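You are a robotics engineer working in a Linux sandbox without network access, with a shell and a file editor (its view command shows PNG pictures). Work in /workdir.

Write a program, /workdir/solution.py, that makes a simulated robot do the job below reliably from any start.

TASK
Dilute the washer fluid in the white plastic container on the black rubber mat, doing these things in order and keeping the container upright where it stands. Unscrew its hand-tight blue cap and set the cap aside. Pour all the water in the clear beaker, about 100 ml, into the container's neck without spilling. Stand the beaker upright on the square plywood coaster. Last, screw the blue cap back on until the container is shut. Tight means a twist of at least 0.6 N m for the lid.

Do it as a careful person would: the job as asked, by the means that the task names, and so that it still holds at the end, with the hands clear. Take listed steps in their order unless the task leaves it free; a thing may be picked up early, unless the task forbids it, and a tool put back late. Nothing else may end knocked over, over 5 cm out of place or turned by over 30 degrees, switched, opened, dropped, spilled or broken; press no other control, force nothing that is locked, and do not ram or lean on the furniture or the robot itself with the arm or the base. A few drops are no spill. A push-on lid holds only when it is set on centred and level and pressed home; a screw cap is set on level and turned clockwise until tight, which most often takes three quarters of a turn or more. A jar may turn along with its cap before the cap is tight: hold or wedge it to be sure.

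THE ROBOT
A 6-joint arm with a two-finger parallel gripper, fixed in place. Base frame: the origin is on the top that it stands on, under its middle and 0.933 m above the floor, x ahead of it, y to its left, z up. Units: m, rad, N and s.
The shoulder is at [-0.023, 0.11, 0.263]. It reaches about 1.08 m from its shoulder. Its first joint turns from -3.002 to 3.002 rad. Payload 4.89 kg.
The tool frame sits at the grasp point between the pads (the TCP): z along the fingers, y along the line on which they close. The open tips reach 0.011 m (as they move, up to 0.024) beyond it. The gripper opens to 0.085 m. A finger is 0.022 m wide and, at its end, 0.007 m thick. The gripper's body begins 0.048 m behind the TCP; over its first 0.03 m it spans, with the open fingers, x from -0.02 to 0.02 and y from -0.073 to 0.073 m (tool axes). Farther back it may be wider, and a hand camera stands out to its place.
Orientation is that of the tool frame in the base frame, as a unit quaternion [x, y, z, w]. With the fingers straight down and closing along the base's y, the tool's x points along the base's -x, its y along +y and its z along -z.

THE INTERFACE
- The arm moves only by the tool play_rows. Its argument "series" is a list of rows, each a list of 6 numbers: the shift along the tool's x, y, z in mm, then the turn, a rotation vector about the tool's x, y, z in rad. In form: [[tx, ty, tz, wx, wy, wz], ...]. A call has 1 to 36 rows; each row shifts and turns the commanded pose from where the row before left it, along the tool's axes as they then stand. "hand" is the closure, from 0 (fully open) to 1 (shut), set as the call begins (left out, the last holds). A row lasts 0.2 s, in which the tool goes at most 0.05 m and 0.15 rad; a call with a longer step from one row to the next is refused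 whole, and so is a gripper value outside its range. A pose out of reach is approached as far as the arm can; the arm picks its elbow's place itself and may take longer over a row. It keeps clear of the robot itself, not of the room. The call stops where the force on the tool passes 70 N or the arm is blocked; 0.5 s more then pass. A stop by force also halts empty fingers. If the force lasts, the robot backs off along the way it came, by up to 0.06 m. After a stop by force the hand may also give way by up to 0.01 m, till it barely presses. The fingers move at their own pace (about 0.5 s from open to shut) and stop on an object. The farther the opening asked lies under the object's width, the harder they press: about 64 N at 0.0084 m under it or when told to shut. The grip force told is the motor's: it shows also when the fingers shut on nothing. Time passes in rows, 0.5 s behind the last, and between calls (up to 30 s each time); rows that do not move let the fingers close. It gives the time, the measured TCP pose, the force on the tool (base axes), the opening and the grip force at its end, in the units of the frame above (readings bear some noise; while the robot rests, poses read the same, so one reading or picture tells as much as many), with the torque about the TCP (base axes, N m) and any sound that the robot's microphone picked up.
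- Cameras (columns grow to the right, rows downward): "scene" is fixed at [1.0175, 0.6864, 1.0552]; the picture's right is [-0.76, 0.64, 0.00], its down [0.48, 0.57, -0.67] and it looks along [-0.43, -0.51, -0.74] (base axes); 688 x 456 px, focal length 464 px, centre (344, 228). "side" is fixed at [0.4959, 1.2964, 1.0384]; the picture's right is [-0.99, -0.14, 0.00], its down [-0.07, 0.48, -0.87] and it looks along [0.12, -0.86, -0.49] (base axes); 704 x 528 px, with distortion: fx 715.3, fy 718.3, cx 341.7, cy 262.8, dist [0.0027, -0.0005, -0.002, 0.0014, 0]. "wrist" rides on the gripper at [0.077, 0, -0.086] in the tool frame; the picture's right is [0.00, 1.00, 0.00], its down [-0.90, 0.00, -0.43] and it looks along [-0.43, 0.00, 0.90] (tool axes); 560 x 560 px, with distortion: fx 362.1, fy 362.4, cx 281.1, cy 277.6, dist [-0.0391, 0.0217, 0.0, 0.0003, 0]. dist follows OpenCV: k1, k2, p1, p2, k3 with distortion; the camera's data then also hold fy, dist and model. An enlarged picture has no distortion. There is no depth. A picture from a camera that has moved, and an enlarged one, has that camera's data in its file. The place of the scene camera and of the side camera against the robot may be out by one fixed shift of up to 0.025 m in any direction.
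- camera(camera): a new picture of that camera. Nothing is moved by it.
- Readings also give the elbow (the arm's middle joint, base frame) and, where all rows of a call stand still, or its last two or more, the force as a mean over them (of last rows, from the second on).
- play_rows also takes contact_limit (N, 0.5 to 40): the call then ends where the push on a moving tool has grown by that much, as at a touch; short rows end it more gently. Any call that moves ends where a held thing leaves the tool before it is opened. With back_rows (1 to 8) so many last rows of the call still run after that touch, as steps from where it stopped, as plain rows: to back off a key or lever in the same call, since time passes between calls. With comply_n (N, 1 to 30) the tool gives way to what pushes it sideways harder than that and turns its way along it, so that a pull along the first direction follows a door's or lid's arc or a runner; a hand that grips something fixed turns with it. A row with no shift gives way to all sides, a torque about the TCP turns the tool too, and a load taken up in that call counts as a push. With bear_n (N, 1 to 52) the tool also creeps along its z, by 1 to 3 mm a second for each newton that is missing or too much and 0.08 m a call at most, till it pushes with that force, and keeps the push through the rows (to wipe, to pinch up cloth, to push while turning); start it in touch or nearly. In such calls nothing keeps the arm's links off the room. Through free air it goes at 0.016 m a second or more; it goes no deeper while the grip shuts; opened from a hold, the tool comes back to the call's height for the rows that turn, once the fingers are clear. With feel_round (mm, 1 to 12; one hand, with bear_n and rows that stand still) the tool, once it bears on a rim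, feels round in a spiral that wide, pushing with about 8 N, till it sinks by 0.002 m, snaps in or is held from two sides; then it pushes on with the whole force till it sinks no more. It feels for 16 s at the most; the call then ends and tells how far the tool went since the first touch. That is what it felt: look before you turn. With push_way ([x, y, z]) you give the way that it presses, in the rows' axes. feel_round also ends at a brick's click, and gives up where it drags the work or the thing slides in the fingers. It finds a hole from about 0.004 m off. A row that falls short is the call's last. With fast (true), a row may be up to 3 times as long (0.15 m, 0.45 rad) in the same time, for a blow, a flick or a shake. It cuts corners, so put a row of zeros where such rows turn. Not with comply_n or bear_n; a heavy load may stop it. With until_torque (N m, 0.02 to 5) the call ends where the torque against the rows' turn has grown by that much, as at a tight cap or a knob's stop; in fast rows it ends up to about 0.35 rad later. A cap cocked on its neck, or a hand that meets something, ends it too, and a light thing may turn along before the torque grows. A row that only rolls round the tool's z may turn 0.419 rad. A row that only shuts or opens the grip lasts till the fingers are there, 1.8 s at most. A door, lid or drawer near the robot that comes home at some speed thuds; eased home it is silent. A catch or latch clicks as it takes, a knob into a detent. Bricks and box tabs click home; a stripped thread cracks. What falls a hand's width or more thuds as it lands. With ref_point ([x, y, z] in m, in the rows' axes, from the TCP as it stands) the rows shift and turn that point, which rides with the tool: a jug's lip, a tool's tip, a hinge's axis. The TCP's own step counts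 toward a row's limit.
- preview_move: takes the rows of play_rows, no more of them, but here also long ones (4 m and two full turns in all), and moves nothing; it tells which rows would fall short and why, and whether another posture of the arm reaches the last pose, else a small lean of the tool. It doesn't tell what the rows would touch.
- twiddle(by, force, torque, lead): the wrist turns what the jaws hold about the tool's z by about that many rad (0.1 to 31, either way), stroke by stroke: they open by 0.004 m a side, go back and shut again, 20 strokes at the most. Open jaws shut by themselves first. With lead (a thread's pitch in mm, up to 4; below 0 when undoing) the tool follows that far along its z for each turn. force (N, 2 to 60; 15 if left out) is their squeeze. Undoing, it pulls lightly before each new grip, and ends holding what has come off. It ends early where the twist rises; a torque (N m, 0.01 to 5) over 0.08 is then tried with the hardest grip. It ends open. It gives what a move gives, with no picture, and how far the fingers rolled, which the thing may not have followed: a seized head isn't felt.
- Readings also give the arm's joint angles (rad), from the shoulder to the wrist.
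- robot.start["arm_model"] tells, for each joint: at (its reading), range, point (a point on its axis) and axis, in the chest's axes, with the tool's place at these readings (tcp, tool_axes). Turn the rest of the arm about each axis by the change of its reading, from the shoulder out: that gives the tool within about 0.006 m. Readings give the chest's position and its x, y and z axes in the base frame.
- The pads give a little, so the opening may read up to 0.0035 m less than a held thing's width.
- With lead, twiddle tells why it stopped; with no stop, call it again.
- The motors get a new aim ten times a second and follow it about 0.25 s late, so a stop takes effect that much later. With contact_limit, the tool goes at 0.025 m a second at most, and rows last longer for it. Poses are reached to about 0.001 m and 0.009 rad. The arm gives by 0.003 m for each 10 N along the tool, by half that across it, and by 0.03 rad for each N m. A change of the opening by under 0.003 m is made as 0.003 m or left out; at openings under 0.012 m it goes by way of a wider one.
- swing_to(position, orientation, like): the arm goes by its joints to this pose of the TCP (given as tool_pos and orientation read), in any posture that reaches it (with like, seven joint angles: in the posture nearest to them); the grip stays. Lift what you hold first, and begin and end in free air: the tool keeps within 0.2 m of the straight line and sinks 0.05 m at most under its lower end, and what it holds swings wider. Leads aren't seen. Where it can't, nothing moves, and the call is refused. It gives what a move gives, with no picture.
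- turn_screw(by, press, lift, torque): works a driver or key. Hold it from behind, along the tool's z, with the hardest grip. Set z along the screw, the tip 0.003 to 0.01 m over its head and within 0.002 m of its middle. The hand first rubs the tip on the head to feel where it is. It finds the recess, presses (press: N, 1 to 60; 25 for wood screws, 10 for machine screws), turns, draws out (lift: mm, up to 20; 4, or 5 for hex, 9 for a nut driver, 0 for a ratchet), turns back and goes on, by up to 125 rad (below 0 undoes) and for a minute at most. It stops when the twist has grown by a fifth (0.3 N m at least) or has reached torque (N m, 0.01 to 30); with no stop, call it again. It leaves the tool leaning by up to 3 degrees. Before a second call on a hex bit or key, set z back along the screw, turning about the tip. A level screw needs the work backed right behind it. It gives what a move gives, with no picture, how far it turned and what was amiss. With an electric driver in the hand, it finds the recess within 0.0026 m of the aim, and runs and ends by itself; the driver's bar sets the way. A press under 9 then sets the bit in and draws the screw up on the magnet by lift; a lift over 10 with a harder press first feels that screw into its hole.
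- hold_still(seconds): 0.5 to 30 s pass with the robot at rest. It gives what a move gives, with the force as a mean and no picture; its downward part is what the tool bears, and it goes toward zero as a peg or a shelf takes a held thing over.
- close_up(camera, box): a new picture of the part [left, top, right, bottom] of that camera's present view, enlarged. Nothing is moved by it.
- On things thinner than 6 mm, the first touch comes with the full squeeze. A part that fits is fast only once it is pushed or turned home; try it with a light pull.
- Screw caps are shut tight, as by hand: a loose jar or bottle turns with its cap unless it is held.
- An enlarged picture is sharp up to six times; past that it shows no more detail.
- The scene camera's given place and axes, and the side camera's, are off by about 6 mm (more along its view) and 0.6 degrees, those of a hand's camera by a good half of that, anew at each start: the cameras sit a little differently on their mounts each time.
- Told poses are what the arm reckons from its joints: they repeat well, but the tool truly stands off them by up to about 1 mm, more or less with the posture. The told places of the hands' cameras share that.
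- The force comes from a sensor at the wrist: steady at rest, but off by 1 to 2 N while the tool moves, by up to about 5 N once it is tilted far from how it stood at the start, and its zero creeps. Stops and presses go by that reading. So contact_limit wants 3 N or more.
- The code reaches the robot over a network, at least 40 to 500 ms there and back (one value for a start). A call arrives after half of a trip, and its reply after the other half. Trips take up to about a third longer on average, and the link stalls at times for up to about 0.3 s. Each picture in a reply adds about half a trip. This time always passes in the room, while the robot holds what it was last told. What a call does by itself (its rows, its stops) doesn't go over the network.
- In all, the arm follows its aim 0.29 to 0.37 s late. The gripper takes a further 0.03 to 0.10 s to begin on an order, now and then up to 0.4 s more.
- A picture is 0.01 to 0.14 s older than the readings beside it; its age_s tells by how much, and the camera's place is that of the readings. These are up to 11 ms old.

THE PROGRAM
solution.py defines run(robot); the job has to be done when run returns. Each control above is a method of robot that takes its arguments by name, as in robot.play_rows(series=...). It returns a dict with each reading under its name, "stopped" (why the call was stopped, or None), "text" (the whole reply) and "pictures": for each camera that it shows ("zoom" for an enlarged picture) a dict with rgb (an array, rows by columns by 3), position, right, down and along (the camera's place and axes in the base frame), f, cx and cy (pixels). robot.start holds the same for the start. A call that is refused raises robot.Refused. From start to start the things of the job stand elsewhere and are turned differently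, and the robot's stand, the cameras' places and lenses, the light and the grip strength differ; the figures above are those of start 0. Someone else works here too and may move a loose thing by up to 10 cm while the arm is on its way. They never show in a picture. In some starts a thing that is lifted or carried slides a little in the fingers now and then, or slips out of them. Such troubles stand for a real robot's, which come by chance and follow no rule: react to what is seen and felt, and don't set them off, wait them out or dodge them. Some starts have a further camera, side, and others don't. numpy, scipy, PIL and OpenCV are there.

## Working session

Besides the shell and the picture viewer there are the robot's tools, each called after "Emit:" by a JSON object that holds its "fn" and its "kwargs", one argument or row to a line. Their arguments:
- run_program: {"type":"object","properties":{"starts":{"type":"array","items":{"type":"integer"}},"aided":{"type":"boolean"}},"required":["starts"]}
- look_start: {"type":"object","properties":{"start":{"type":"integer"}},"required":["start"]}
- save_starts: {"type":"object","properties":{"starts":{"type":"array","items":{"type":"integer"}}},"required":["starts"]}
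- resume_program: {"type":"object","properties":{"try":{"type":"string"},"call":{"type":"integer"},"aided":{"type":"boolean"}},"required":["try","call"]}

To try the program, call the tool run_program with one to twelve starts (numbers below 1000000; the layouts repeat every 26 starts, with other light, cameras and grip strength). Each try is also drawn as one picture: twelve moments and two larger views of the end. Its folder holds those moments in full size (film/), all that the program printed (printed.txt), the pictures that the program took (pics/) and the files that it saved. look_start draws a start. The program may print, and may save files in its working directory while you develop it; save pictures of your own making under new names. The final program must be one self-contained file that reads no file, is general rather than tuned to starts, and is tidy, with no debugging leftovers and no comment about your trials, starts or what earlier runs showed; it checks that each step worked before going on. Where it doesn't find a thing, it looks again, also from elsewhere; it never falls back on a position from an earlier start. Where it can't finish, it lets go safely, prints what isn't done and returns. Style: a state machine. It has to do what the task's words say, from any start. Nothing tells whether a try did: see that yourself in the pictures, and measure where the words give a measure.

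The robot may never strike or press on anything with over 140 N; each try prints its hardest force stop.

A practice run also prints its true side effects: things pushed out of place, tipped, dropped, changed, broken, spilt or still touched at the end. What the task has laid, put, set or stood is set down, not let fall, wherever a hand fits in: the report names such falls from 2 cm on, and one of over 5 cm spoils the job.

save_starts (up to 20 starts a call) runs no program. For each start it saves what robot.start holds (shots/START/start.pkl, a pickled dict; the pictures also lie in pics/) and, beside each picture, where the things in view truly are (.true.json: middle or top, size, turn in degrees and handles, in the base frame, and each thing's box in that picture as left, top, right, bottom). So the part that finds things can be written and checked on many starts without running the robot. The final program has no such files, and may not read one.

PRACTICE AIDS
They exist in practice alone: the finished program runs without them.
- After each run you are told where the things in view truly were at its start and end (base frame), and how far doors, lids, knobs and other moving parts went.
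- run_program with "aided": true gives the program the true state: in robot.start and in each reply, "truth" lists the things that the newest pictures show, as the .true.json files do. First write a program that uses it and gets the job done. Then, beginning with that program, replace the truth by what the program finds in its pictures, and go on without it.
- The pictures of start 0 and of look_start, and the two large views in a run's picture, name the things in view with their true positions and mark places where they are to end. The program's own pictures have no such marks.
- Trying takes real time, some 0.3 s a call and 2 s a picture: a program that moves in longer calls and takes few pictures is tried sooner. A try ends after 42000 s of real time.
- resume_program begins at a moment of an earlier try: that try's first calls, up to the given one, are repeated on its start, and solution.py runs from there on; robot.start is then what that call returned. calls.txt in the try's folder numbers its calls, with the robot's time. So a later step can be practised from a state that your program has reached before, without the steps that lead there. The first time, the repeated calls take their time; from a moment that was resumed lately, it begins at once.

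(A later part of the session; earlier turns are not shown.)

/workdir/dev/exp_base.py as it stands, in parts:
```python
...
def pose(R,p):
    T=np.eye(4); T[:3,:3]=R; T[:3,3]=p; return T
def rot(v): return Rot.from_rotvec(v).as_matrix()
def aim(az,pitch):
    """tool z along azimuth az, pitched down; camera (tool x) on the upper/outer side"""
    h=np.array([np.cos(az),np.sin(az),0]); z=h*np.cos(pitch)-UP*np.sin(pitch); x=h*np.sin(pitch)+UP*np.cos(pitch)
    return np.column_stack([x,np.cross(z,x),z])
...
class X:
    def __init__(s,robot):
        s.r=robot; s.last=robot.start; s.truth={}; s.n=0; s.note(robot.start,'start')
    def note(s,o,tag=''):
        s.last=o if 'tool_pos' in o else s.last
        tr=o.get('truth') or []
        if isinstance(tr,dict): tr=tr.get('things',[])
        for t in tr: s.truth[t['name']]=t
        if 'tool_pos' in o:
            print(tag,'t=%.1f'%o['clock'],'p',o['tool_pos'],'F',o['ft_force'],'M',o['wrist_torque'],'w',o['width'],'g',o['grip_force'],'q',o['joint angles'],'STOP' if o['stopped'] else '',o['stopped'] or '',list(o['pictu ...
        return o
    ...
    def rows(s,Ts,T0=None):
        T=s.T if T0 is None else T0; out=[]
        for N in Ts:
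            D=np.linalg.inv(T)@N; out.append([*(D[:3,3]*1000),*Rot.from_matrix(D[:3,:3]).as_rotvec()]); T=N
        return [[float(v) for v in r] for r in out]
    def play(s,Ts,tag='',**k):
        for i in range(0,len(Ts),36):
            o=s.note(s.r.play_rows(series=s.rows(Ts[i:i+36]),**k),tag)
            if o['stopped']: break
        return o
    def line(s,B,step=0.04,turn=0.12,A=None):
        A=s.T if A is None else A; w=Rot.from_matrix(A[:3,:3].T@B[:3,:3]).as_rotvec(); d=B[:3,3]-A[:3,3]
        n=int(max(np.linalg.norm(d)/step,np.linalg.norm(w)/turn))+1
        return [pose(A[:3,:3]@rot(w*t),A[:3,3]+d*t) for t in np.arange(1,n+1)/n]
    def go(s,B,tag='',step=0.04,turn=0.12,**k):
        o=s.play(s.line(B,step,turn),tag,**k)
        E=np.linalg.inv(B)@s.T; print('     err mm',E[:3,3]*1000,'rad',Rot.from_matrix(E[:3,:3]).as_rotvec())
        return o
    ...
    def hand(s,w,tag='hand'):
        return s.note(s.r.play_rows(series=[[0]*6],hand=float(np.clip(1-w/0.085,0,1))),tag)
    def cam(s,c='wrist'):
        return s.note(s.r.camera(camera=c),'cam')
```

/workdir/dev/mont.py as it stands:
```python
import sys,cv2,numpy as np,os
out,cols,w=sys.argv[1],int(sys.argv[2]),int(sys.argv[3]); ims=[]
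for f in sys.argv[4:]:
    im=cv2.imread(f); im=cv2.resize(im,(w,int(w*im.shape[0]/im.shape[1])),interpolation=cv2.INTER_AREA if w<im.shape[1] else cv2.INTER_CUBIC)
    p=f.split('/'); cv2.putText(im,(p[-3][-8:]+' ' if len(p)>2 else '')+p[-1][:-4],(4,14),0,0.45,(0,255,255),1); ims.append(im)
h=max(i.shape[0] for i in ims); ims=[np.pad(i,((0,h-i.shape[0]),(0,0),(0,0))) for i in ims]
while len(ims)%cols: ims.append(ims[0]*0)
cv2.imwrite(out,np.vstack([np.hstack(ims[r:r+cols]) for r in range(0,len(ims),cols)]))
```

View /workdir/work/a.png

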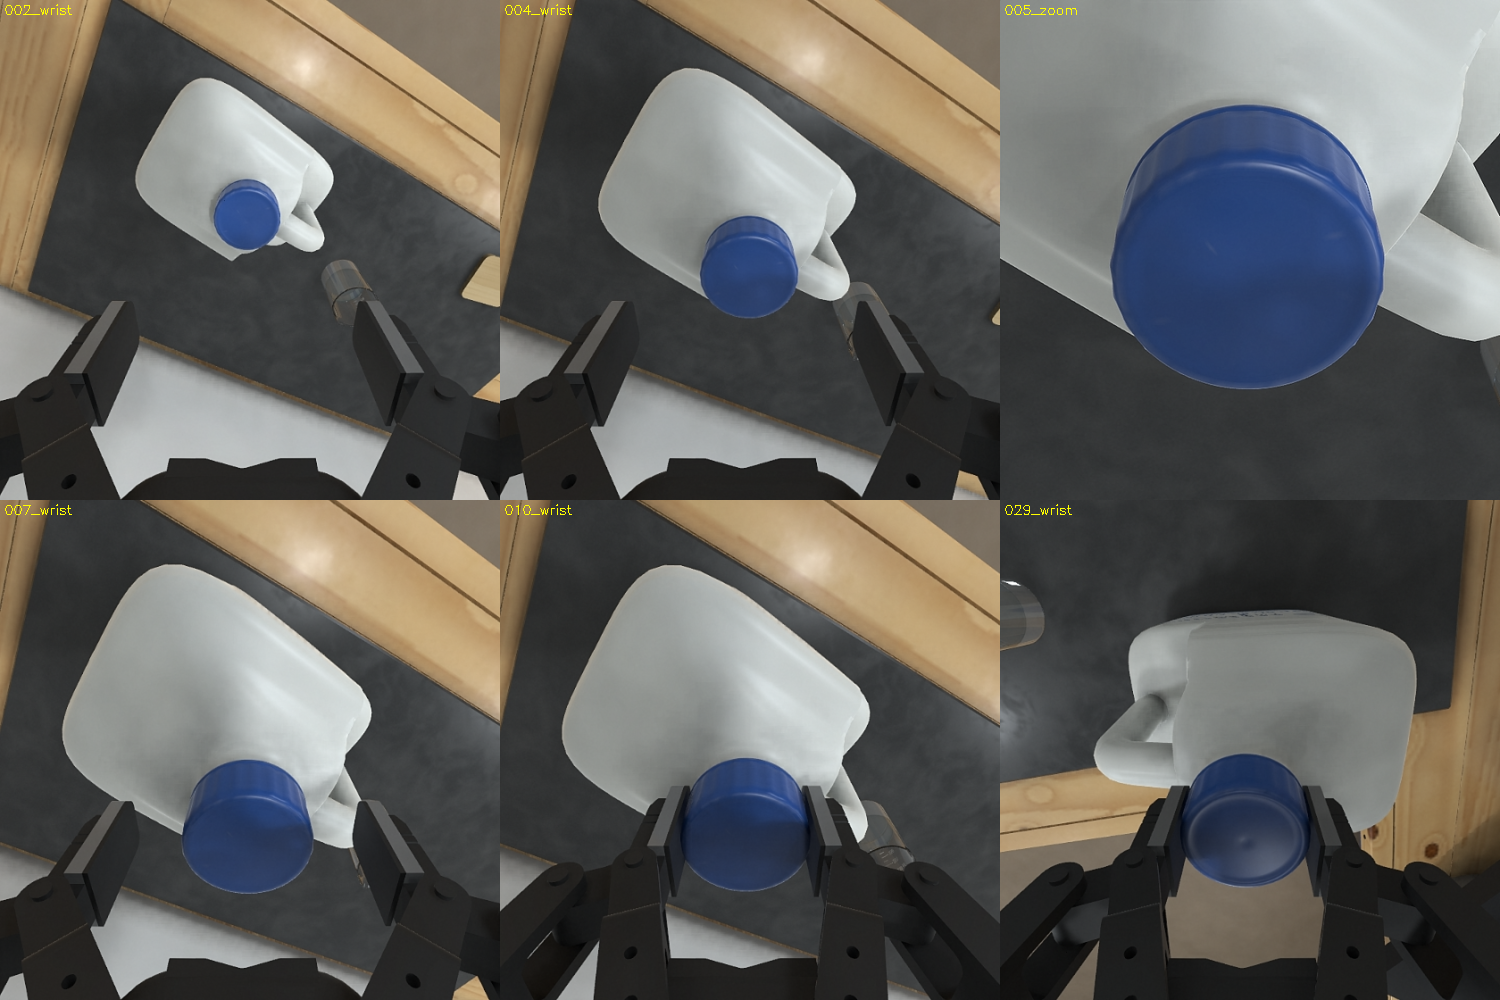

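```bash
cd /workdir/dev; python3 - <<'EOF'
s=open('exp_base.py').read()
s=s.replace("s.r=robot; s.last","s.r=robot; s.cmd=None; s.last")
s=s.replace("""            o=s.note(s.r.play_rows(series=s.rows(Ts[i:i+36]),**k),tag)
            if o['stopped']: break
""","""            o=s.note(s.r.play_rows(series=s.rows(Ts[i:i+36],s.cmd),**k),tag)
            s.cmd=Ts[i:i+36][-1]
            if o['stopped']: s.cmd=None; break
""")
s=s.replace("A=s.T if A is None else A;","A=(s.T if s.cmd is None else s.cmd) if A is None else A;")
open('exp_base.py','w').write(s)
EOF
cat > e2.py <<'EOF'
def run(robot):
    x=X(robot)
    c=np.array(x.truth['washer fluid container']['centre']); c[2]=0.303
    b=np.array(x.truth['water beaker']['centre']); 
    az=np.arctan2(c[1],c[0]-0.06)
    R=aim(az+np.pi,np.pi/2)@rot([0,0,2.2])
    x.go(pose(R,c+[0,0,0.06]),'above')
    x.go(pose(R,c+[0,0,-0.004]),'down',step=0.01)
    o=x.hand(0.0)
    o=x.note(robot.twiddle(by=-12,force=30,lead=-3,torque=2.0),'twiddle'); print(o['text'].split('\n')[-4:]); x.cmd=None
    T=x.T; T[2,3]+=0.05; x.go(T,'lift',step=0.01)
    R=aim(az+np.pi,np.pi/2)
    x.go(pose(R,[0.65,0.12,0.36]),'aside')
    x.go(pose(R,[0.65,0.12,0.05]),'aside')
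    x.go(pose(R,[0.65,0.12,0.02]),'touch',step=0.003,contact_limit=4)
    x.hand(0.085); x.cam()
    x.go(pose(R,[0.65,0.12,0.42]),'up')
    x.go(pose(R,c+[0,0,0.05]),'neck'); x.cam(); robot.close_up(camera='wrist',box=[180,180,380,380])
    x.go(pose(R,[0.5,0,0.4]),'back')
    R=aim(np.radians(-10),np.radians(35))@rot([0,0,np.pi])
    g=np.array([b[0],b[1],0.111-0.035])
    x.go(pose(R,g-0.12*R[:,2]+[0,0,0.1]),'pre'); x.cam()
    x.go(pose(R,g-0.09*R[:,2]),'pre'); x.cam(); x.cam('scene'); x.cam('side')
    x.go(pose(R,g),'in',step=0.01); x.cam()
    x.note(robot.hold_still(seconds=1),'still')
    x.hand(0.0); x.cam()
    x.go(pose(R,g+[0,0,0.05]),'lift',step=0.01); o=x.note(robot.hold_still(seconds=1),'still'); print(o['text']); o=x.cam(); print(o['truth'])
    x.go(pose(R,g+[0,0,0.28]),'lift',step=0.03)
EOF
cat exp_base.py e2.py > ../solution.py
```

```text
(no output)
```

Emit:
{"fn": "run_program", "kwargs": {
  "starts": [25],
  "aided": true
}}

```text
start 25: the program ran to its end; ended at 70 s after 30 calls; force stops 0; side effects: none; picture: runs/004_start25/film.png
truly, at the start (base frame, m): washer fluid container middle [0.818, -0.02, 0.158], turned -50.0 degrees; water beaker middle [0.543, -0.002, 0.064], turned -100.0 degrees; blank coaster middle [0.601, 0.244, 0.02], turned 178.0 degrees
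truly, at the end (base frame, m): washer fluid container middle [0.818, -0.02, 0.158], turned -50.0 degrees; water beaker middle [0.543, -0.002, 0.064], turned -100.0 degrees; blank coaster middle [0.601, 0.244, 0.02], turned 178.0 degrees

pre t=57.7 p [0.4553, 0.0122, 0.268] F [0.7, -0.4, 1.0] M [0.09, 0.12, 0.05] w 0.0853 g 0.0 q [-0.457, -0.347, 0.0, 2.777, 3.21, 1.356, -0.229]   []
     err mm [-106.3244   -1.2447  -92.8948] rad [-0.0151  0.1572 -0.0288]
in t=60.6 p [0.5192, 0.0015, 0.2058] F [0.5, 0.1, 0.7] M [0.01, 0.08, -0.01] w 0.0853 g 0.1 q [-0.384, 0.19, 0.0, 2.681, 3.66, 1.408, -0.175]   []
     err mm [-92.5336  -0.686  -94.1477] rad [-0.0151  0.1572 -0.0288]
still t=62.3 p [0.519, 0.0016, 0.2058] F [0.5, 0.0, 0.9] M [0.02, 0.1, -0.01] w 0.0853 g 0.1 q [-0.384, 0.19, 0.0, 2.681, 3.662, 1.408, -0.176]   []
hand t=63.7 p [0.519, 0.0016, 0.2057] F [0.0, 0.0, 0.3] M [0.01, 0.0, 0.0] w 0.0 g 59.4 q [-0.384, 0.19, 0.0, 2.681, 3.662, 1.408, -0.175]   []
lift t=65.7 p [0.5264, 0.0006, 0.2554] F [0.6, -0.1, 0.2] M [0.02, 0.04, -0.02] w 0.0 g 58.8 q [-0.377, -0.023, 0.0, 2.62, 3.389, 1.412, -0.171]   []
     err mm [-96.3626  -0.3221 -87.982 ] rad [-0.0151  0.1572 -0.0288]
still t=67.3 p [0.5264, 0.0006, 0.2553] F [0.4, 0.0, -0.3] M [0.01, -0.03, -0.03] w 0.0 g 59.0 q [-0.377, -0.021, 0.0, 2.62, 3.389, 1.414, -0.171]   []
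clock: 67.3
tool_pos: [0.5264, 0.0006, 0.2553]
orientation: [0.064, 0.918, -0.034, 0.389]
ft_force: [0.4, 0.0, -0.3]
mean force: [0.52, -0.17, 0.12]
wrist_torque: [0.01, -0.03, -0.03]
width: 0.0
grip_force: 59.0
joint angles: [-0.377, -0.021, 0.0, 2.62, 3.389, 1.414, -0.171]
elbow: [0.0541, 0.0101, 0.688]
chest position: [0.0, -0.0, 0.2631]
chest axes: [[1.0, 0.0, 0.0], [0.0, 1.0, 0.0], [0.0, 0.0, 1.0]]
[{'name': 'washer fluid container', 'centre': [0.818, -0.02, 0.158], 'size': [0.185, 0.128, 0.283], 'yaw': -50.0, 'tilt': 0, 'foot_top_z': [0.016, 0.299], 'handles': [[0.868, -0.079, 0.198]]}, {'name': 'water beaker', 'centre': [0.543, -0.002, 0.064], 'size': [0.075, 0.071, 0.095], 'yaw': -100.0, 'tilt': 0, 'foot_top_z': [0.016, 0.111]}, {'name': 'blank coaster', 'centre': [0.601, 0.244, 0.02], 'size': [0.09, 0.09, 0.008], 'yaw': 178.0, 'tilt': 0, 'foot_top_z': [0.016, 0.024]}, {'name': 'lid', 'centre': [0.649, 0.12, 0.027], 'size': [0.048, 0.048, 0.022], 'yaw': -104.0, 'tilt': 0, 'foot_top_z': [0.016, 0.038]}, {'name': 'rubber work mat', 'centre': [0.88, 0.075, 0.008], 'size': [0.5, 0.93, 0.016], 'yaw': -90.0, 'tilt': 0, 'foot_top_z': [0.0, 0.016]}]
lift t=69.8 p [0.5618, -0.0018, 0.4831] F [0.9, -0.2, 0.2] M [0.04, 0.06, -0.02] w 0.0 g 59.5 q [-0.34, -0.363, 0.0, 2.14, 2.571, 1.438, -0.145]   []
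     err mm [-114.7137    3.4615  -57.7639] rad [-0.0151  0.1572 -0.0288]
```

```bash
cd /workdir/runs/004_start25; cat printed.txt | grep -v -E "^(clock|tool_pos|orient|ft_|wrist_t|width|grip_f|joint|elbow|chest|\[\{)" | cut -c1-400 | head -36; cat calls.txt | tr '\n' ';'; ls pics | grep png; cd pics;  python3 /workdir/dev/mont.py /workdir/work/a.png 3 500 $(ls *.png | sed -n 4,9p)
```

```text
start t=0.0 p [0.4174, 0.1572, 0.5547] F [0.0, 0.0, 0.0] M [0.0, 0.0, 0.0] w 0.0853 g 0.1 q [0.065, -0.253, 0.0, 1.506, 1.257, 1.573, 0.065]   ['scene', 'wrist', 'side']
above t=4.6 p [0.8185, -0.0195, 0.3632] F [-0.2, 0.0, -0.6] M [-0.01, -0.03, 0.01] w 0.0853 g 0.0 q [-0.204, 0.644, 0.0, 0.92, 1.562, 1.566, 2.021]   []
     err mm [ 0.7012  0.0915 -0.2   ] rad [ 0.0045  0.0044 -0.0005]
down t=6.8 p [0.8184, -0.0194, 0.2995] F [-0.2, 0.0, 0.0] M [0.0, -0.03, 0.02] w 0.0853 g 0.1 q [-0.204, 0.656, 0.0, 1.065, 1.719, 1.566, 2.019]   []
     err mm [ 0.7195 -0.0487 -0.5   ] rad [ 0.0036  0.0062 -0.0005]
hand t=8.8 p [0.8185, -0.0196, 0.3004] F [-0.1, -0.7, 2.4] M [0.07, 0.0, 0.03] w 0.0469 g 72.8 q [-0.206, 0.654, 0.0, 1.063, 1.717, 1.566, 2.018]   []
twiddle t=34.6 p [0.8176, -0.02, 0.3096] F [-0.2, -0.2, -0.7] M [0.03, -0.03, 0.0] w 0.0469 g 73.1 q [-0.202, 0.649, 0.0, 1.051, 1.702, 1.574, -2.686] STOP it has come off its thread and is still held []
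['chest axes: [[1.0, 0.0, 0.0], [0.0, 1.0, 0.0], [0.0, 0.0, 1.0]]', 'fingers rolled: -7.854', 'strokes: 3', 'stopped: it has come off its thread and is still held']
lift t=36.3 p [0.8178, -0.02, 0.3601] F [0.0, -0.2, -0.7] M [0.04, 0.0, -0.01] w 0.0469 g 73.7 q [-0.202, 0.639, 0.0, 0.937, 1.58, 1.574, -2.686]   []
     err mm [ 0.1595 -0.1217 -0.4997] rad [ 0.  0. -0.]
aside t=41.3 p [0.6494, 0.1205, 0.3598] F [0.1, -0.2, -0.7] M [0.06, 0.0, 0.01] w 0.0469 g 73.1 q [-0.023, 0.241, 0.0, 1.52, 1.763, 1.571, -0.003]   []
     err mm [0.613 0.484 0.2  ] rad [-0.     -0.002  -0.0044]
aside t=43.6 p [0.6496, 0.1198, 0.0493] F [-0.1, -0.3, -0.7] M [0.05, -0.03, 0.03] w 0.0469 g 73.5 q [-0.024, 0.634, 0.0, 1.868, 2.503, 1.571, 0.005]   []
     err mm [ 0.3946 -0.2105  0.7   ] rad [-0.     -0.002   0.0016]
touch t=45.5 p [0.65, 0.12, 0.038] F [-0.4, -0.1, 0.6] M [-0.02, -0.05, 0.03] w 0.0469 g 73.4 q [-0.024, 0.658, 0.0, 1.868, 2.525, 1.571, 0.005] STOP stopped in row 7: the force on the tool changed by as much as was asked; the commanded pose now lies on the row's line, as far along as the tool got []
     err mm [  0.   0. -18.] rad [-0.     -0.002   0.0016]
hand t=46.7 p [0.6499, 0.12, 0.0379] F [-0.3, 0.2, 0.0] M [0.0, -0.05, 0.03] w 0.0853 g 0.1 q [-0.024, 0.658, 0.0, 1.868, 2.525, 1.571, 0.005]   []
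up t=49.5 p [0.65, 0.1201, 0.4196] F [-0.2, 0.1, -0.5] M [-0.01, -0.04, -0.01] w 0.0853 g 0.0 q [-0.023, 0.227, 0.0, 1.382, 1.607, 1.573, -0.003]   []
     err mm [0.0026 0.1    0.4   ] rad [ 0.002   0.002  -0.0064]
neck t=51.5 p [0.8194, -0.0196, 0.3521] F [-0.5, 0.4, -0.3] M [-0.05, -0.07, 0.01] w 0.0853 g 0.1 q [-0.202, 0.649, 0.0, 0.941, 1.585, 1.573, -0.182]   []
     err mm [-1.389   0.4368  0.9   ] rad [ 0.0001  0.006  -0.0064]
back t=54.2 p [0.5002, -0.0003, 0.3991] F [0.0, 0.1, -0.1] M [0.0, 0.01, 0.0] w 0.0853 g 0.0 q [-0.309, -0.168, 0.0, 1.843, 1.677, 1.573, -0.29]   []
     err mm [-0.2078 -0.2946  0.9   ] rad [ 0.002  -0.     -0.0084]
pre t=56.7 p [0.4553, 0.0124, 0.2695] F [1.0, -0.8, 1.0] M [0.12, 0.17, 0.07] w 0.0853 g 0.0 q [-0.457, -0.353, 0.0, 2.775, 3.203, 1.356, -0.229]   []
     err mm [-25.618   -1.0477  -6.4259] rad [-0.0151  0.1572 -0.0288]
pre t=57.7 p [0.4553, 0.0122, 0.268] F [0.7, -0.4, 1.0] M [0.09, 0.12, 0.05] w 0.0853 g 0.0 q [-0.457, -0.347, 0.0, 2.777, 3.21, 1.356, -0.229]   []
     err mm [-106.3244   -1.2447  -92.8948] rad [-0.0151  0.1572 -0.0288]
in t=60.6 p [0.5192, 0.0015, 0.2058] F [0.5, 0.1, 0.7] M [0.01, 0.08, -0.01] w 0.0853 g 0.1 q [-0.384, 0.19, 0.0, 2.681, 3.66, 1.408, -0.175]   []
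     err mm [-92.5336  -0.686  -94.1477] rad [-0.0151  0.1572 -0.0288]
still t=62.3 p [0.519, 0.0016, 0.2058] F [0.5, 0.0, 0.9] M [0.02, 0.1, -0.01] w 0.0853 g 0.1 q [-0.384, 0.19, 0.0, 2.681, 3.662, 1.408, -0.176]   []
hand t=63.7 p [0.519, 0.0016, 0.2057] F [0.0, 0.0, 0.3] M [0.01, 0.0, 0.0] w 0.0 g 59.4 q [-0.384, 0.19, 0.0, 2.681, 3.662, 1.408, -0.175]   []
lift t=65.7 p [0.5264, 0.0006, 0.2554] F [0.6, -0.1, 0.2] M [0.02, 0.04, -0.02] w 0.0 g 58.8 q [-0.377, -0.023, 0.0, 2.62, 3.389, 1.412, -0.171]   []
     err mm [-96.3626  -0.3221 -87.982 ] rad [-0.0151  0.1572 -0.0288]
still t=67.3 p [0.5264, 0.0006, 0.2553] F [0.4, 0.0, -0.3] M [0.01, -0.03, -0.03] w 0.0 g 59.0 q [-0.377, -0.021, 0.0, 2.62, 3.389, 1.414, -0.171]   []
mean force: [0.52, -0.17, 0.12]
lift t=69.8 p [0.5618, -0.0018, 0.4831] F [0.9, -0.2, 0.2] M [0.04, 0.06, -0.02] w 0.0 g 59.5 q [-0.34, -0.363, 0.0, 2.14, 2.571, 1.438, -0.145]   []
1 4.6 s play_rows;2 6.8 s play_rows;3 8.8 s play_rows;4 34.6 s twiddle;5 36.3 s play_rows;6 41.3 s play_rows;7 43.6 s play_rows;8 45.5 s play_rows;9 46.7 s play_rows;10 46.7 s camera;11 49.5 s play_rows;12 51.5 s play_rows;13 51.5 s camera;14 51.6 s close_up;15 54.2 s play_rows;16 56.7 s play_rows;17 56.7 s camera;18 57.7 s play_rows;19 57.8 s camera;20 57.9 s camera;21 58.0 s camera;22 60.6 s play_rows;23 60.7 s camera;24 62.3 s hold_still;25 63.7 s play_rows;26 63.7 s camera;27 65.7 s play_rows;28 67.3 s hold_still;29 67.4 s camera;30 69.8 s play_rows;000_scene.png
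000_side.png
000_wrist.png
014_wrist.png
017_wrist.png
018_zoom.png
022_wrist.png
024_wrist.png
025_scene.png
026_side.png
028_wrist.png
032_wrist.png
035_wrist.png
```

View /workdir/work/a.png

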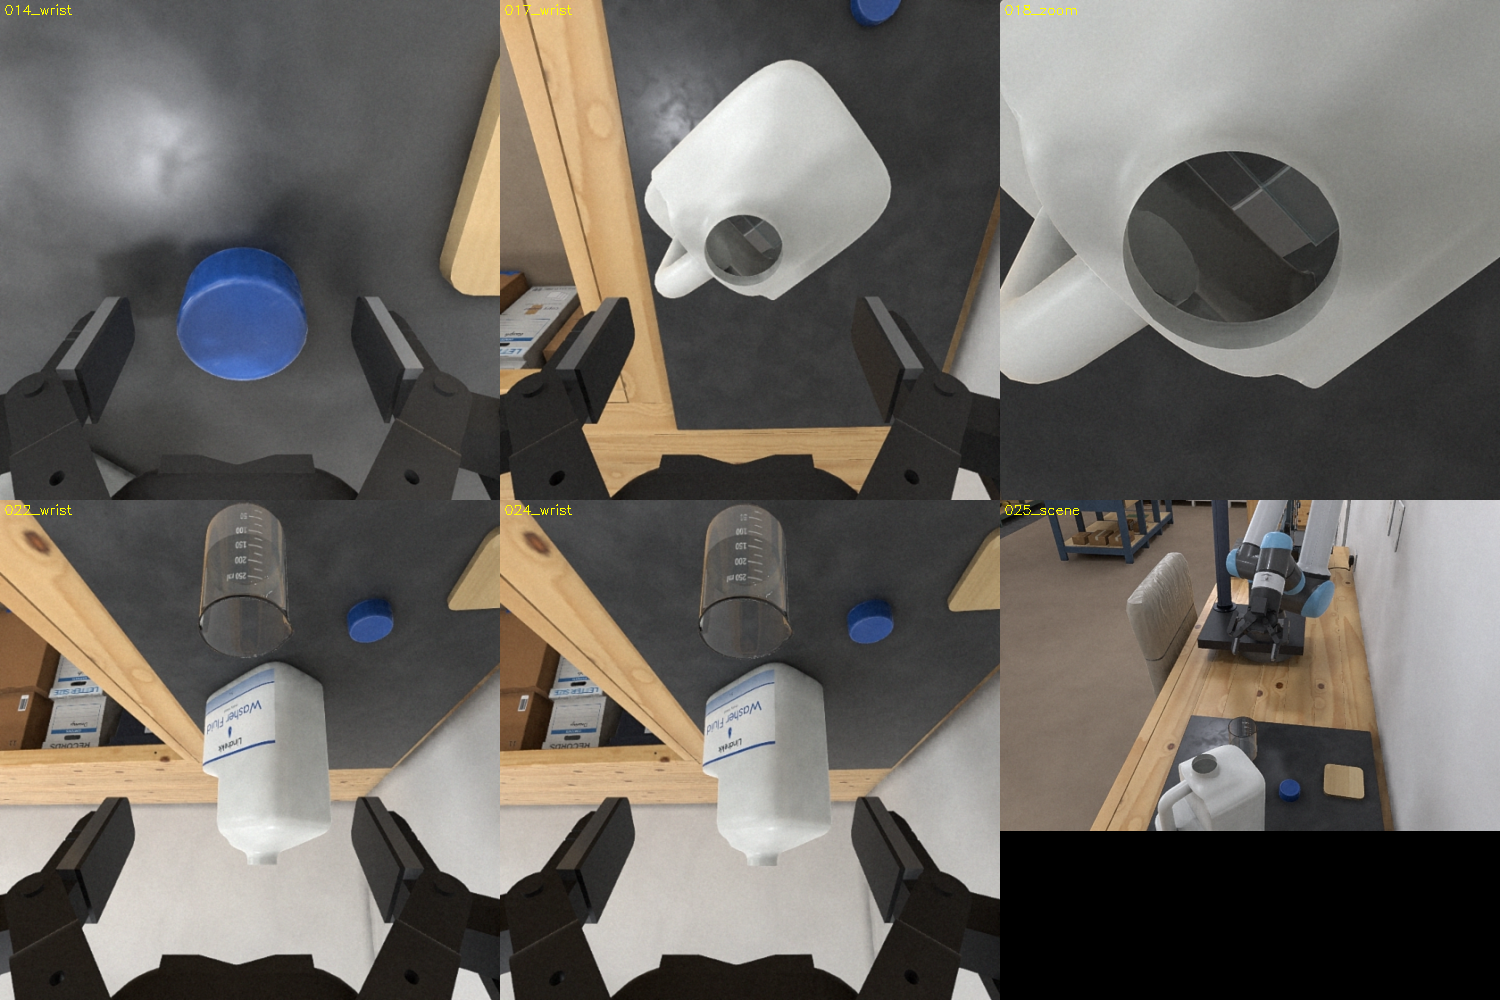

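```bash
cd /workdir/dev; cat > util.py <<'EOF'
import numpy as np,cv2,pickle,json,glob,os
np.set_printoptions(precision=4, suppress=True, linewidth=160)
def loadpic(f):
    d=json.load(open(f.replace('.png','.json'))); d={k:(np.array(v) if isinstance(v,list) else v) for k,v in d.items()}
    d['rgb']=cv2.imread(f)[...,::-1].copy(); return d
def start(i): return pickle.load(open(f'/workdir/shots/{i}/start.pkl','rb'))
def truth(i):
    T={}
    for f in glob.glob(f'/workdir/shots/{i}/pics/*.true.json'):
        for t in json.load(open(f))['things']: T[t['name']]=t
    return T
def proj(p,P):
    d=np.asarray(P,float)-p['position']; z=d@p['along']; x=d@p['right']/z; y=d@p['down']/z
    k=p.get('dist',np.zeros(5)); r=x*x+y*y; s=1+k[0]*r+k[1]*r*r
    return np.stack([p['f']*(x*s+2*k[2]*x*y+k[3]*(r+2*x*x))+p['cx'],p.get('fy',p['f'])*(y*s+k[2]*(r+2*y*y)+2*k[3]*x*y)+p['cy']],-1)
def ortho(p,x0,x1,y0,y1,z,res):
    X,Y=np.meshgrid(np.arange(x0,x1,res),np.arange(y1,y0,-res)); uv=proj(p,np.stack([X,Y,X*0+z],-1)).astype(np.float32)
    return cv2.remap(p['rgb'],uv[...,0],uv[...,1],cv2.INTER_CUBIC)[...,::-1].copy()
EOF
python3 - <<'EOF'
from util import *
ims=[]
for i,c in [(0,'scene'),(12,'scene'),(10,'scene'),(19,'scene'),(22,'scene'),(4,'scene')]:
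    im=ortho(start(i)['pictures'][c],-0.35,0.35,-0.35,0.35,0.10,0.0015)
    for v in np.arange(-0.3,0.31,0.1):
        k=int((v+0.35)/0.0015); cv2.line(im,(k,0),(k,999),(0,255,0) if abs(v)<1e-6 else (0,120,0)); cv2.line(im,(0,k),(999,k),(0,255,0) if abs(v)<1e-6 else (0,120,0))
    ims.append(im)
cv2.imwrite('/workdir/work/a.png',np.vstack([np.hstack(ims[:3]),np.hstack(ims[3:])]))
EOF
```

```text
(no output)
```

View /workdir/work/a.png

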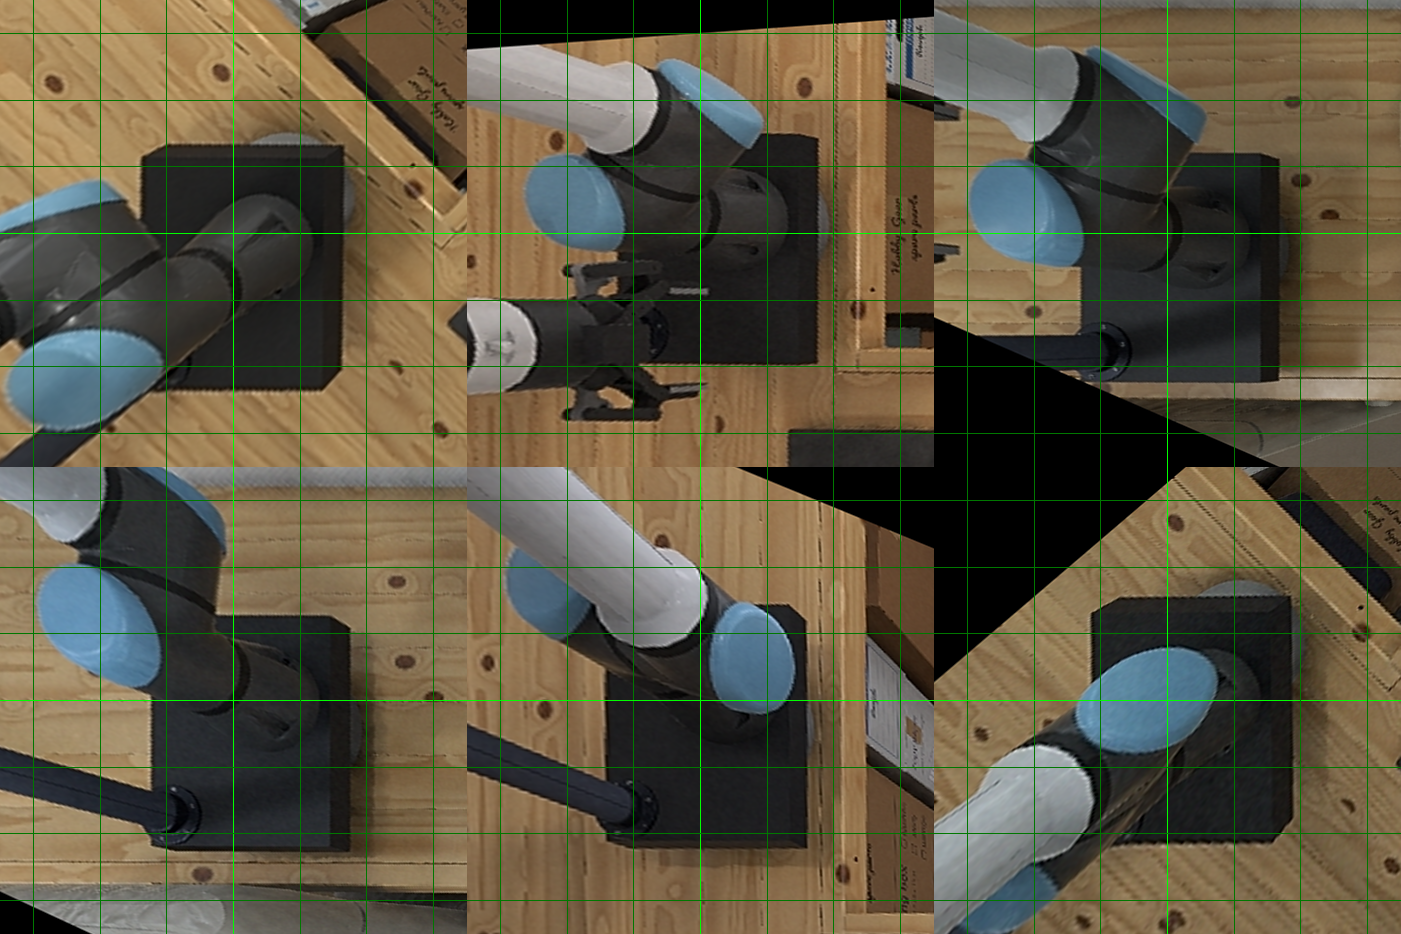

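```bash
cd /workdir/dev; python3 - <<'EOF'
from util import *
# silhouette carving in the jug frame, each picture aligned on the blue cap
xs=np.arange(-0.11,0.11,0.003); ys=np.arange(-0.08,0.08,0.003); zs=np.arange(0.15,0.31,0.002)
G=np.stack(np.meshgrid(xs,ys,zs,indexing='ij'),-1); votes=np.zeros(G.shape[:3]); n=0
for i in range(40):
    s=start(i); j=truth(i)['washer fluid container']; a=np.radians(j['yaw']); R=np.array([[np.cos(a),-np.sin(a),0],[np.sin(a),np.cos(a),0],[0,0,1]]); c=np.array([*j['centre'][:2],0])
    for cam in ['scene','side']:
        p=s['pictures'][cam]; im=p['rgb'].astype(float); blue=(im[...,2]>1.5*im[...,0]+8)&(im[...,2]>1.25*im[...,1])
        u=proj(p,c+[0,0,0.292]); yy,xx=np.nonzero(blue); k=np.hypot(xx-u[0],yy-u[1])<25
        if k.sum()<50: continue
        d=np.array([xx[k].mean(),yy[k].mean()])-u
        hsv=cv2.cvtColor(p['rgb'],cv2.COLOR_RGB2HSV); m=(((hsv[...,1]<60)&(hsv[...,2]>85))|blue).astype(np.uint8); m=cv2.morphologyEx(m,cv2.MORPH_CLOSE,np.ones((3,3)))
        uv=np.round(proj(p,G@R.T+c)+d).astype(int); votes+=1-m[uv[...,1].clip(0,m.shape[0]-1),uv[...,0].clip(0,m.shape[1]-1)]; n+=1
occ=votes<=4; H=np.where(occ.any(2),zs[occ.shape[2]-1-np.argmax(occ[...,::-1],2)],0)
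print(n); print('     ',(ys[::4]*1000).astype(int))
for k in range(0,len(xs),3): print('%5d'%(xs[k]*1000),(H[k,::4]*1000).astype(int))
p=loadpic('/workdir/runs/004_start25/pics/022_wrist.png'); c=np.array([0.818,-0.02,0]); h=c-p['position']; h[2]=0; h/=np.linalg.norm(h); r=np.cross(h,[0,0,1])
A,Z=np.meshgrid(np.arange(-0.13,0.13,0.0005),np.arange(0.33,0.0,-0.0005)); uv=proj(p,c+A[...,None]*r+Z[...,None]*[0,0,1]).astype(np.float32)
im=cv2.remap(p['rgb'],uv[...,0],uv[...,1],cv2.INTER_CUBIC)[...,::-1].copy()
for z in np.arange(0.2,0.31,0.02): k=int((0.33-z)/0.0005); cv2.line(im,(0,k),(999,k),(0,160,0)); cv2.putText(im,'%.2f'%z,(0,k),0,0.4,(0,0,255))
p=start(18)['pictures']['scene']; c=np.array([0.326,-0.502,0]); a=np.radians(154); r=np.array([np.cos(a),np.sin(a),0])
uv=proj(p,c+A[...,None]*r+Z[...,None]*[0,0,1]).astype(np.float32); im2=cv2.remap(p['rgb'],uv[...,0],uv[...,1],cv2.INTER_CUBIC)[...,::-1].copy()
for z in np.arange(0.2,0.31,0.02): k=int((0.33-z)/0.0005); cv2.line(im2,(0,k),(999,k),(0,160,0))
cv2.imwrite('/workdir/work/a.png',np.hstack([im,im2]))
EOF
```

```text
80
      [-80 -67 -55 -43 -31 -19  -7   4  16  28  40  52  64  76]
 -110 [0 0 0 0 0 0 0 0 0 0 0 0 0 0]
 -100 [0 0 0 0 0 0 0 0 0 0 0 0 0 0]
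  -91 [  0   0   0   0 228 230 230 230 230 230   0   0   0   0]
  -82 [  0   0   0 242 246 246 246 246 246 246 242 232   0   0]
  -73 [  0   0 238 248 252 254 254 254 254 254 252 242   0   0]
  -64 [  0   0 242 252 258 262 264 264 262 262 258 246   0   0]
  -55 [  0   0 246 256 262 268 272 272 270 268 262 248   0   0]
  -46 [  0   0 246 256 264 272 276 280 276 268 264 250 226   0]
  -37 [  0   0 248 258 266 274 280 284 278 272 264 250 226   0]
  -28 [  0   0 248 258 270 280 286 288 284 276 266 252 224   0]
  -19 [  0   0 248 260 274 290 306 308 298 278 264 250 230   0]
  -10 [  0 150 248 262 280 304 308 308 306 278 266 252 226   0]
   -1 [  0   0 250 266 286 306 308 308 308 288 264 252 232   0]
    7 [  0   0 250 262 278 304 308 308 308 282 272 252 226   0]
   16 [  0   0 248 258 268 294 306 308 302 274 264 254 226   0]
   25 [  0   0 242 254 266 276 282 294 290 268 258 248 162   0]
   34 [  0   0 214 226 246 264 266 268 268 246 234 196 152   0]
   43 [  0   0 172 216 188 192 262 264 254 230 212 190   0   0]
   52 [  0   0 168 196 210 188 258 262 252 220 180 172   0   0]
   61 [  0   0 158 166 214 238 254 258 246 220 174 166   0   0]
   70 [  0   0 154 164 172 178 252 254 238 200 164 160   0   0]
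   79 [  0   0   0 158 160 160 242 246 186 164 164 152   0   0]
   88 [  0   0   0   0   0 150 150 222 150 150   0   0   0   0]
   97 [0 0 0 0 0 0 0 0 0 0 0 0 0 0]
  106 [0 0 0 0 0 0 0 0 0 0 0 0 0 0]
```

View /workdir/work/a.png

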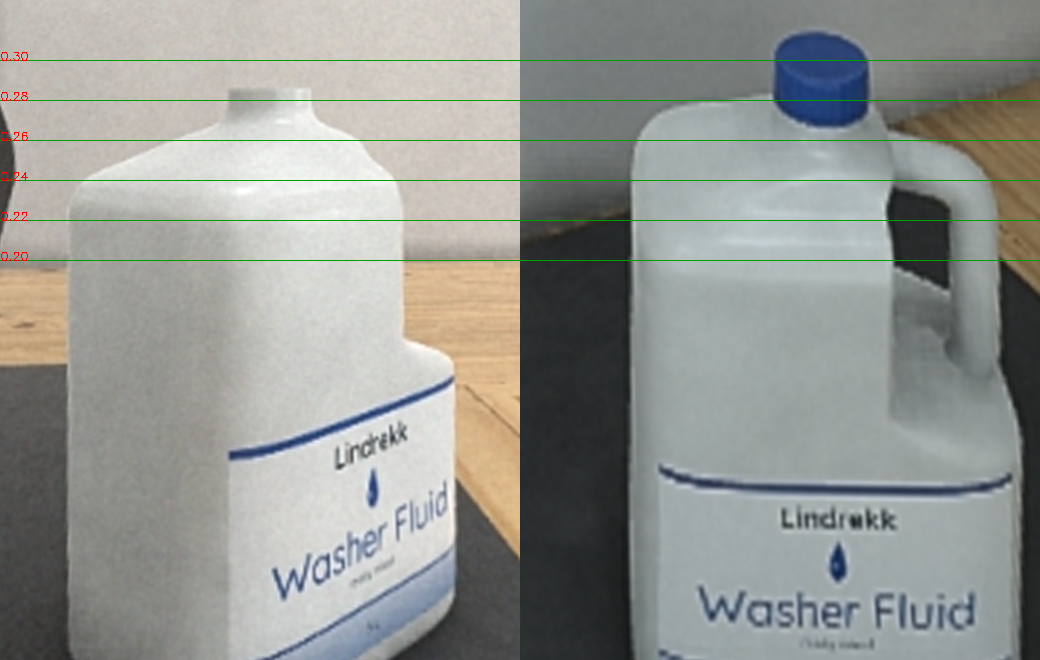

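```bash
cd /workdir/dev; python3 - <<'EOF'
from util import *
from scipy.spatial.transform import Rotation as Rot
best=[]
for i in range(40):
    s=start(i); R=Rot.from_quat(s['orientation']).as_matrix(); t=np.array(s['tool_pos'])
    for c in ['scene','side']:
        p=s['pictures'][c]; d=t-p['position']; D=np.linalg.norm(d); d/=D; u=proj(p,np.array([t,t-0.2*R[:,2]]))
        if u.min()>0 and u[:,0].max()<680: best.append((abs(d@R[:,1]),abs(d@R[:,0]),i,c))
ims=[]
for ax,k in [(0,0),(1,1)]:
  for b in sorted(best,key=lambda b:-b[k])[:2]:
    s=start(b[2]); p=s['pictures'][b[3]]; R=Rot.from_quat(s['orientation']).as_matrix(); t=np.array(s['tool_pos']); print(b)
    A,Z=np.meshgrid(np.arange(-0.12,0.12,0.0006),np.arange(-0.3,0.04,0.0006)); uv=proj(p,t+A[...,None]*R[:,ax]+Z[...,None]*R[:,2]).astype(np.float32)
    im=cv2.remap(p['rgb'],uv[...,0],uv[...,1],cv2.INTER_CUBIC)[...,::-1].copy(); im=(255*(im/255)**0.6).astype(np.uint8)
    for z in np.arange(-0.3,0.04,0.05): j=int((z+0.3)/0.0006); cv2.line(im,(0,j),(999,j),(0,160,0)); cv2.putText(im,'%.2f'%z,(0,j),0,0.4,(0,0,255))
    for a in np.arange(-0.1,0.11,0.05): j=int((a+0.12)/0.0006); cv2.line(im,(j,0),(j,999),(0,160,0))
    ims.append(im)
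cv2.imwrite('/workdir/work/a.png',np.hstack(ims))
EOF
```

```text
(np.float64(0.9085304714645069), np.float64(0.2487294491890439), 8, 'side')
(np.float64(0.8835095516332738), np.float64(0.22755714762328777), 0, 'side')
(np.float64(0.13866253081689028), np.float64(0.9147377404301278), 27, 'side')
(np.float64(0.2435728225094336), np.float64(0.8416071936314965), 14, 'scene')
```

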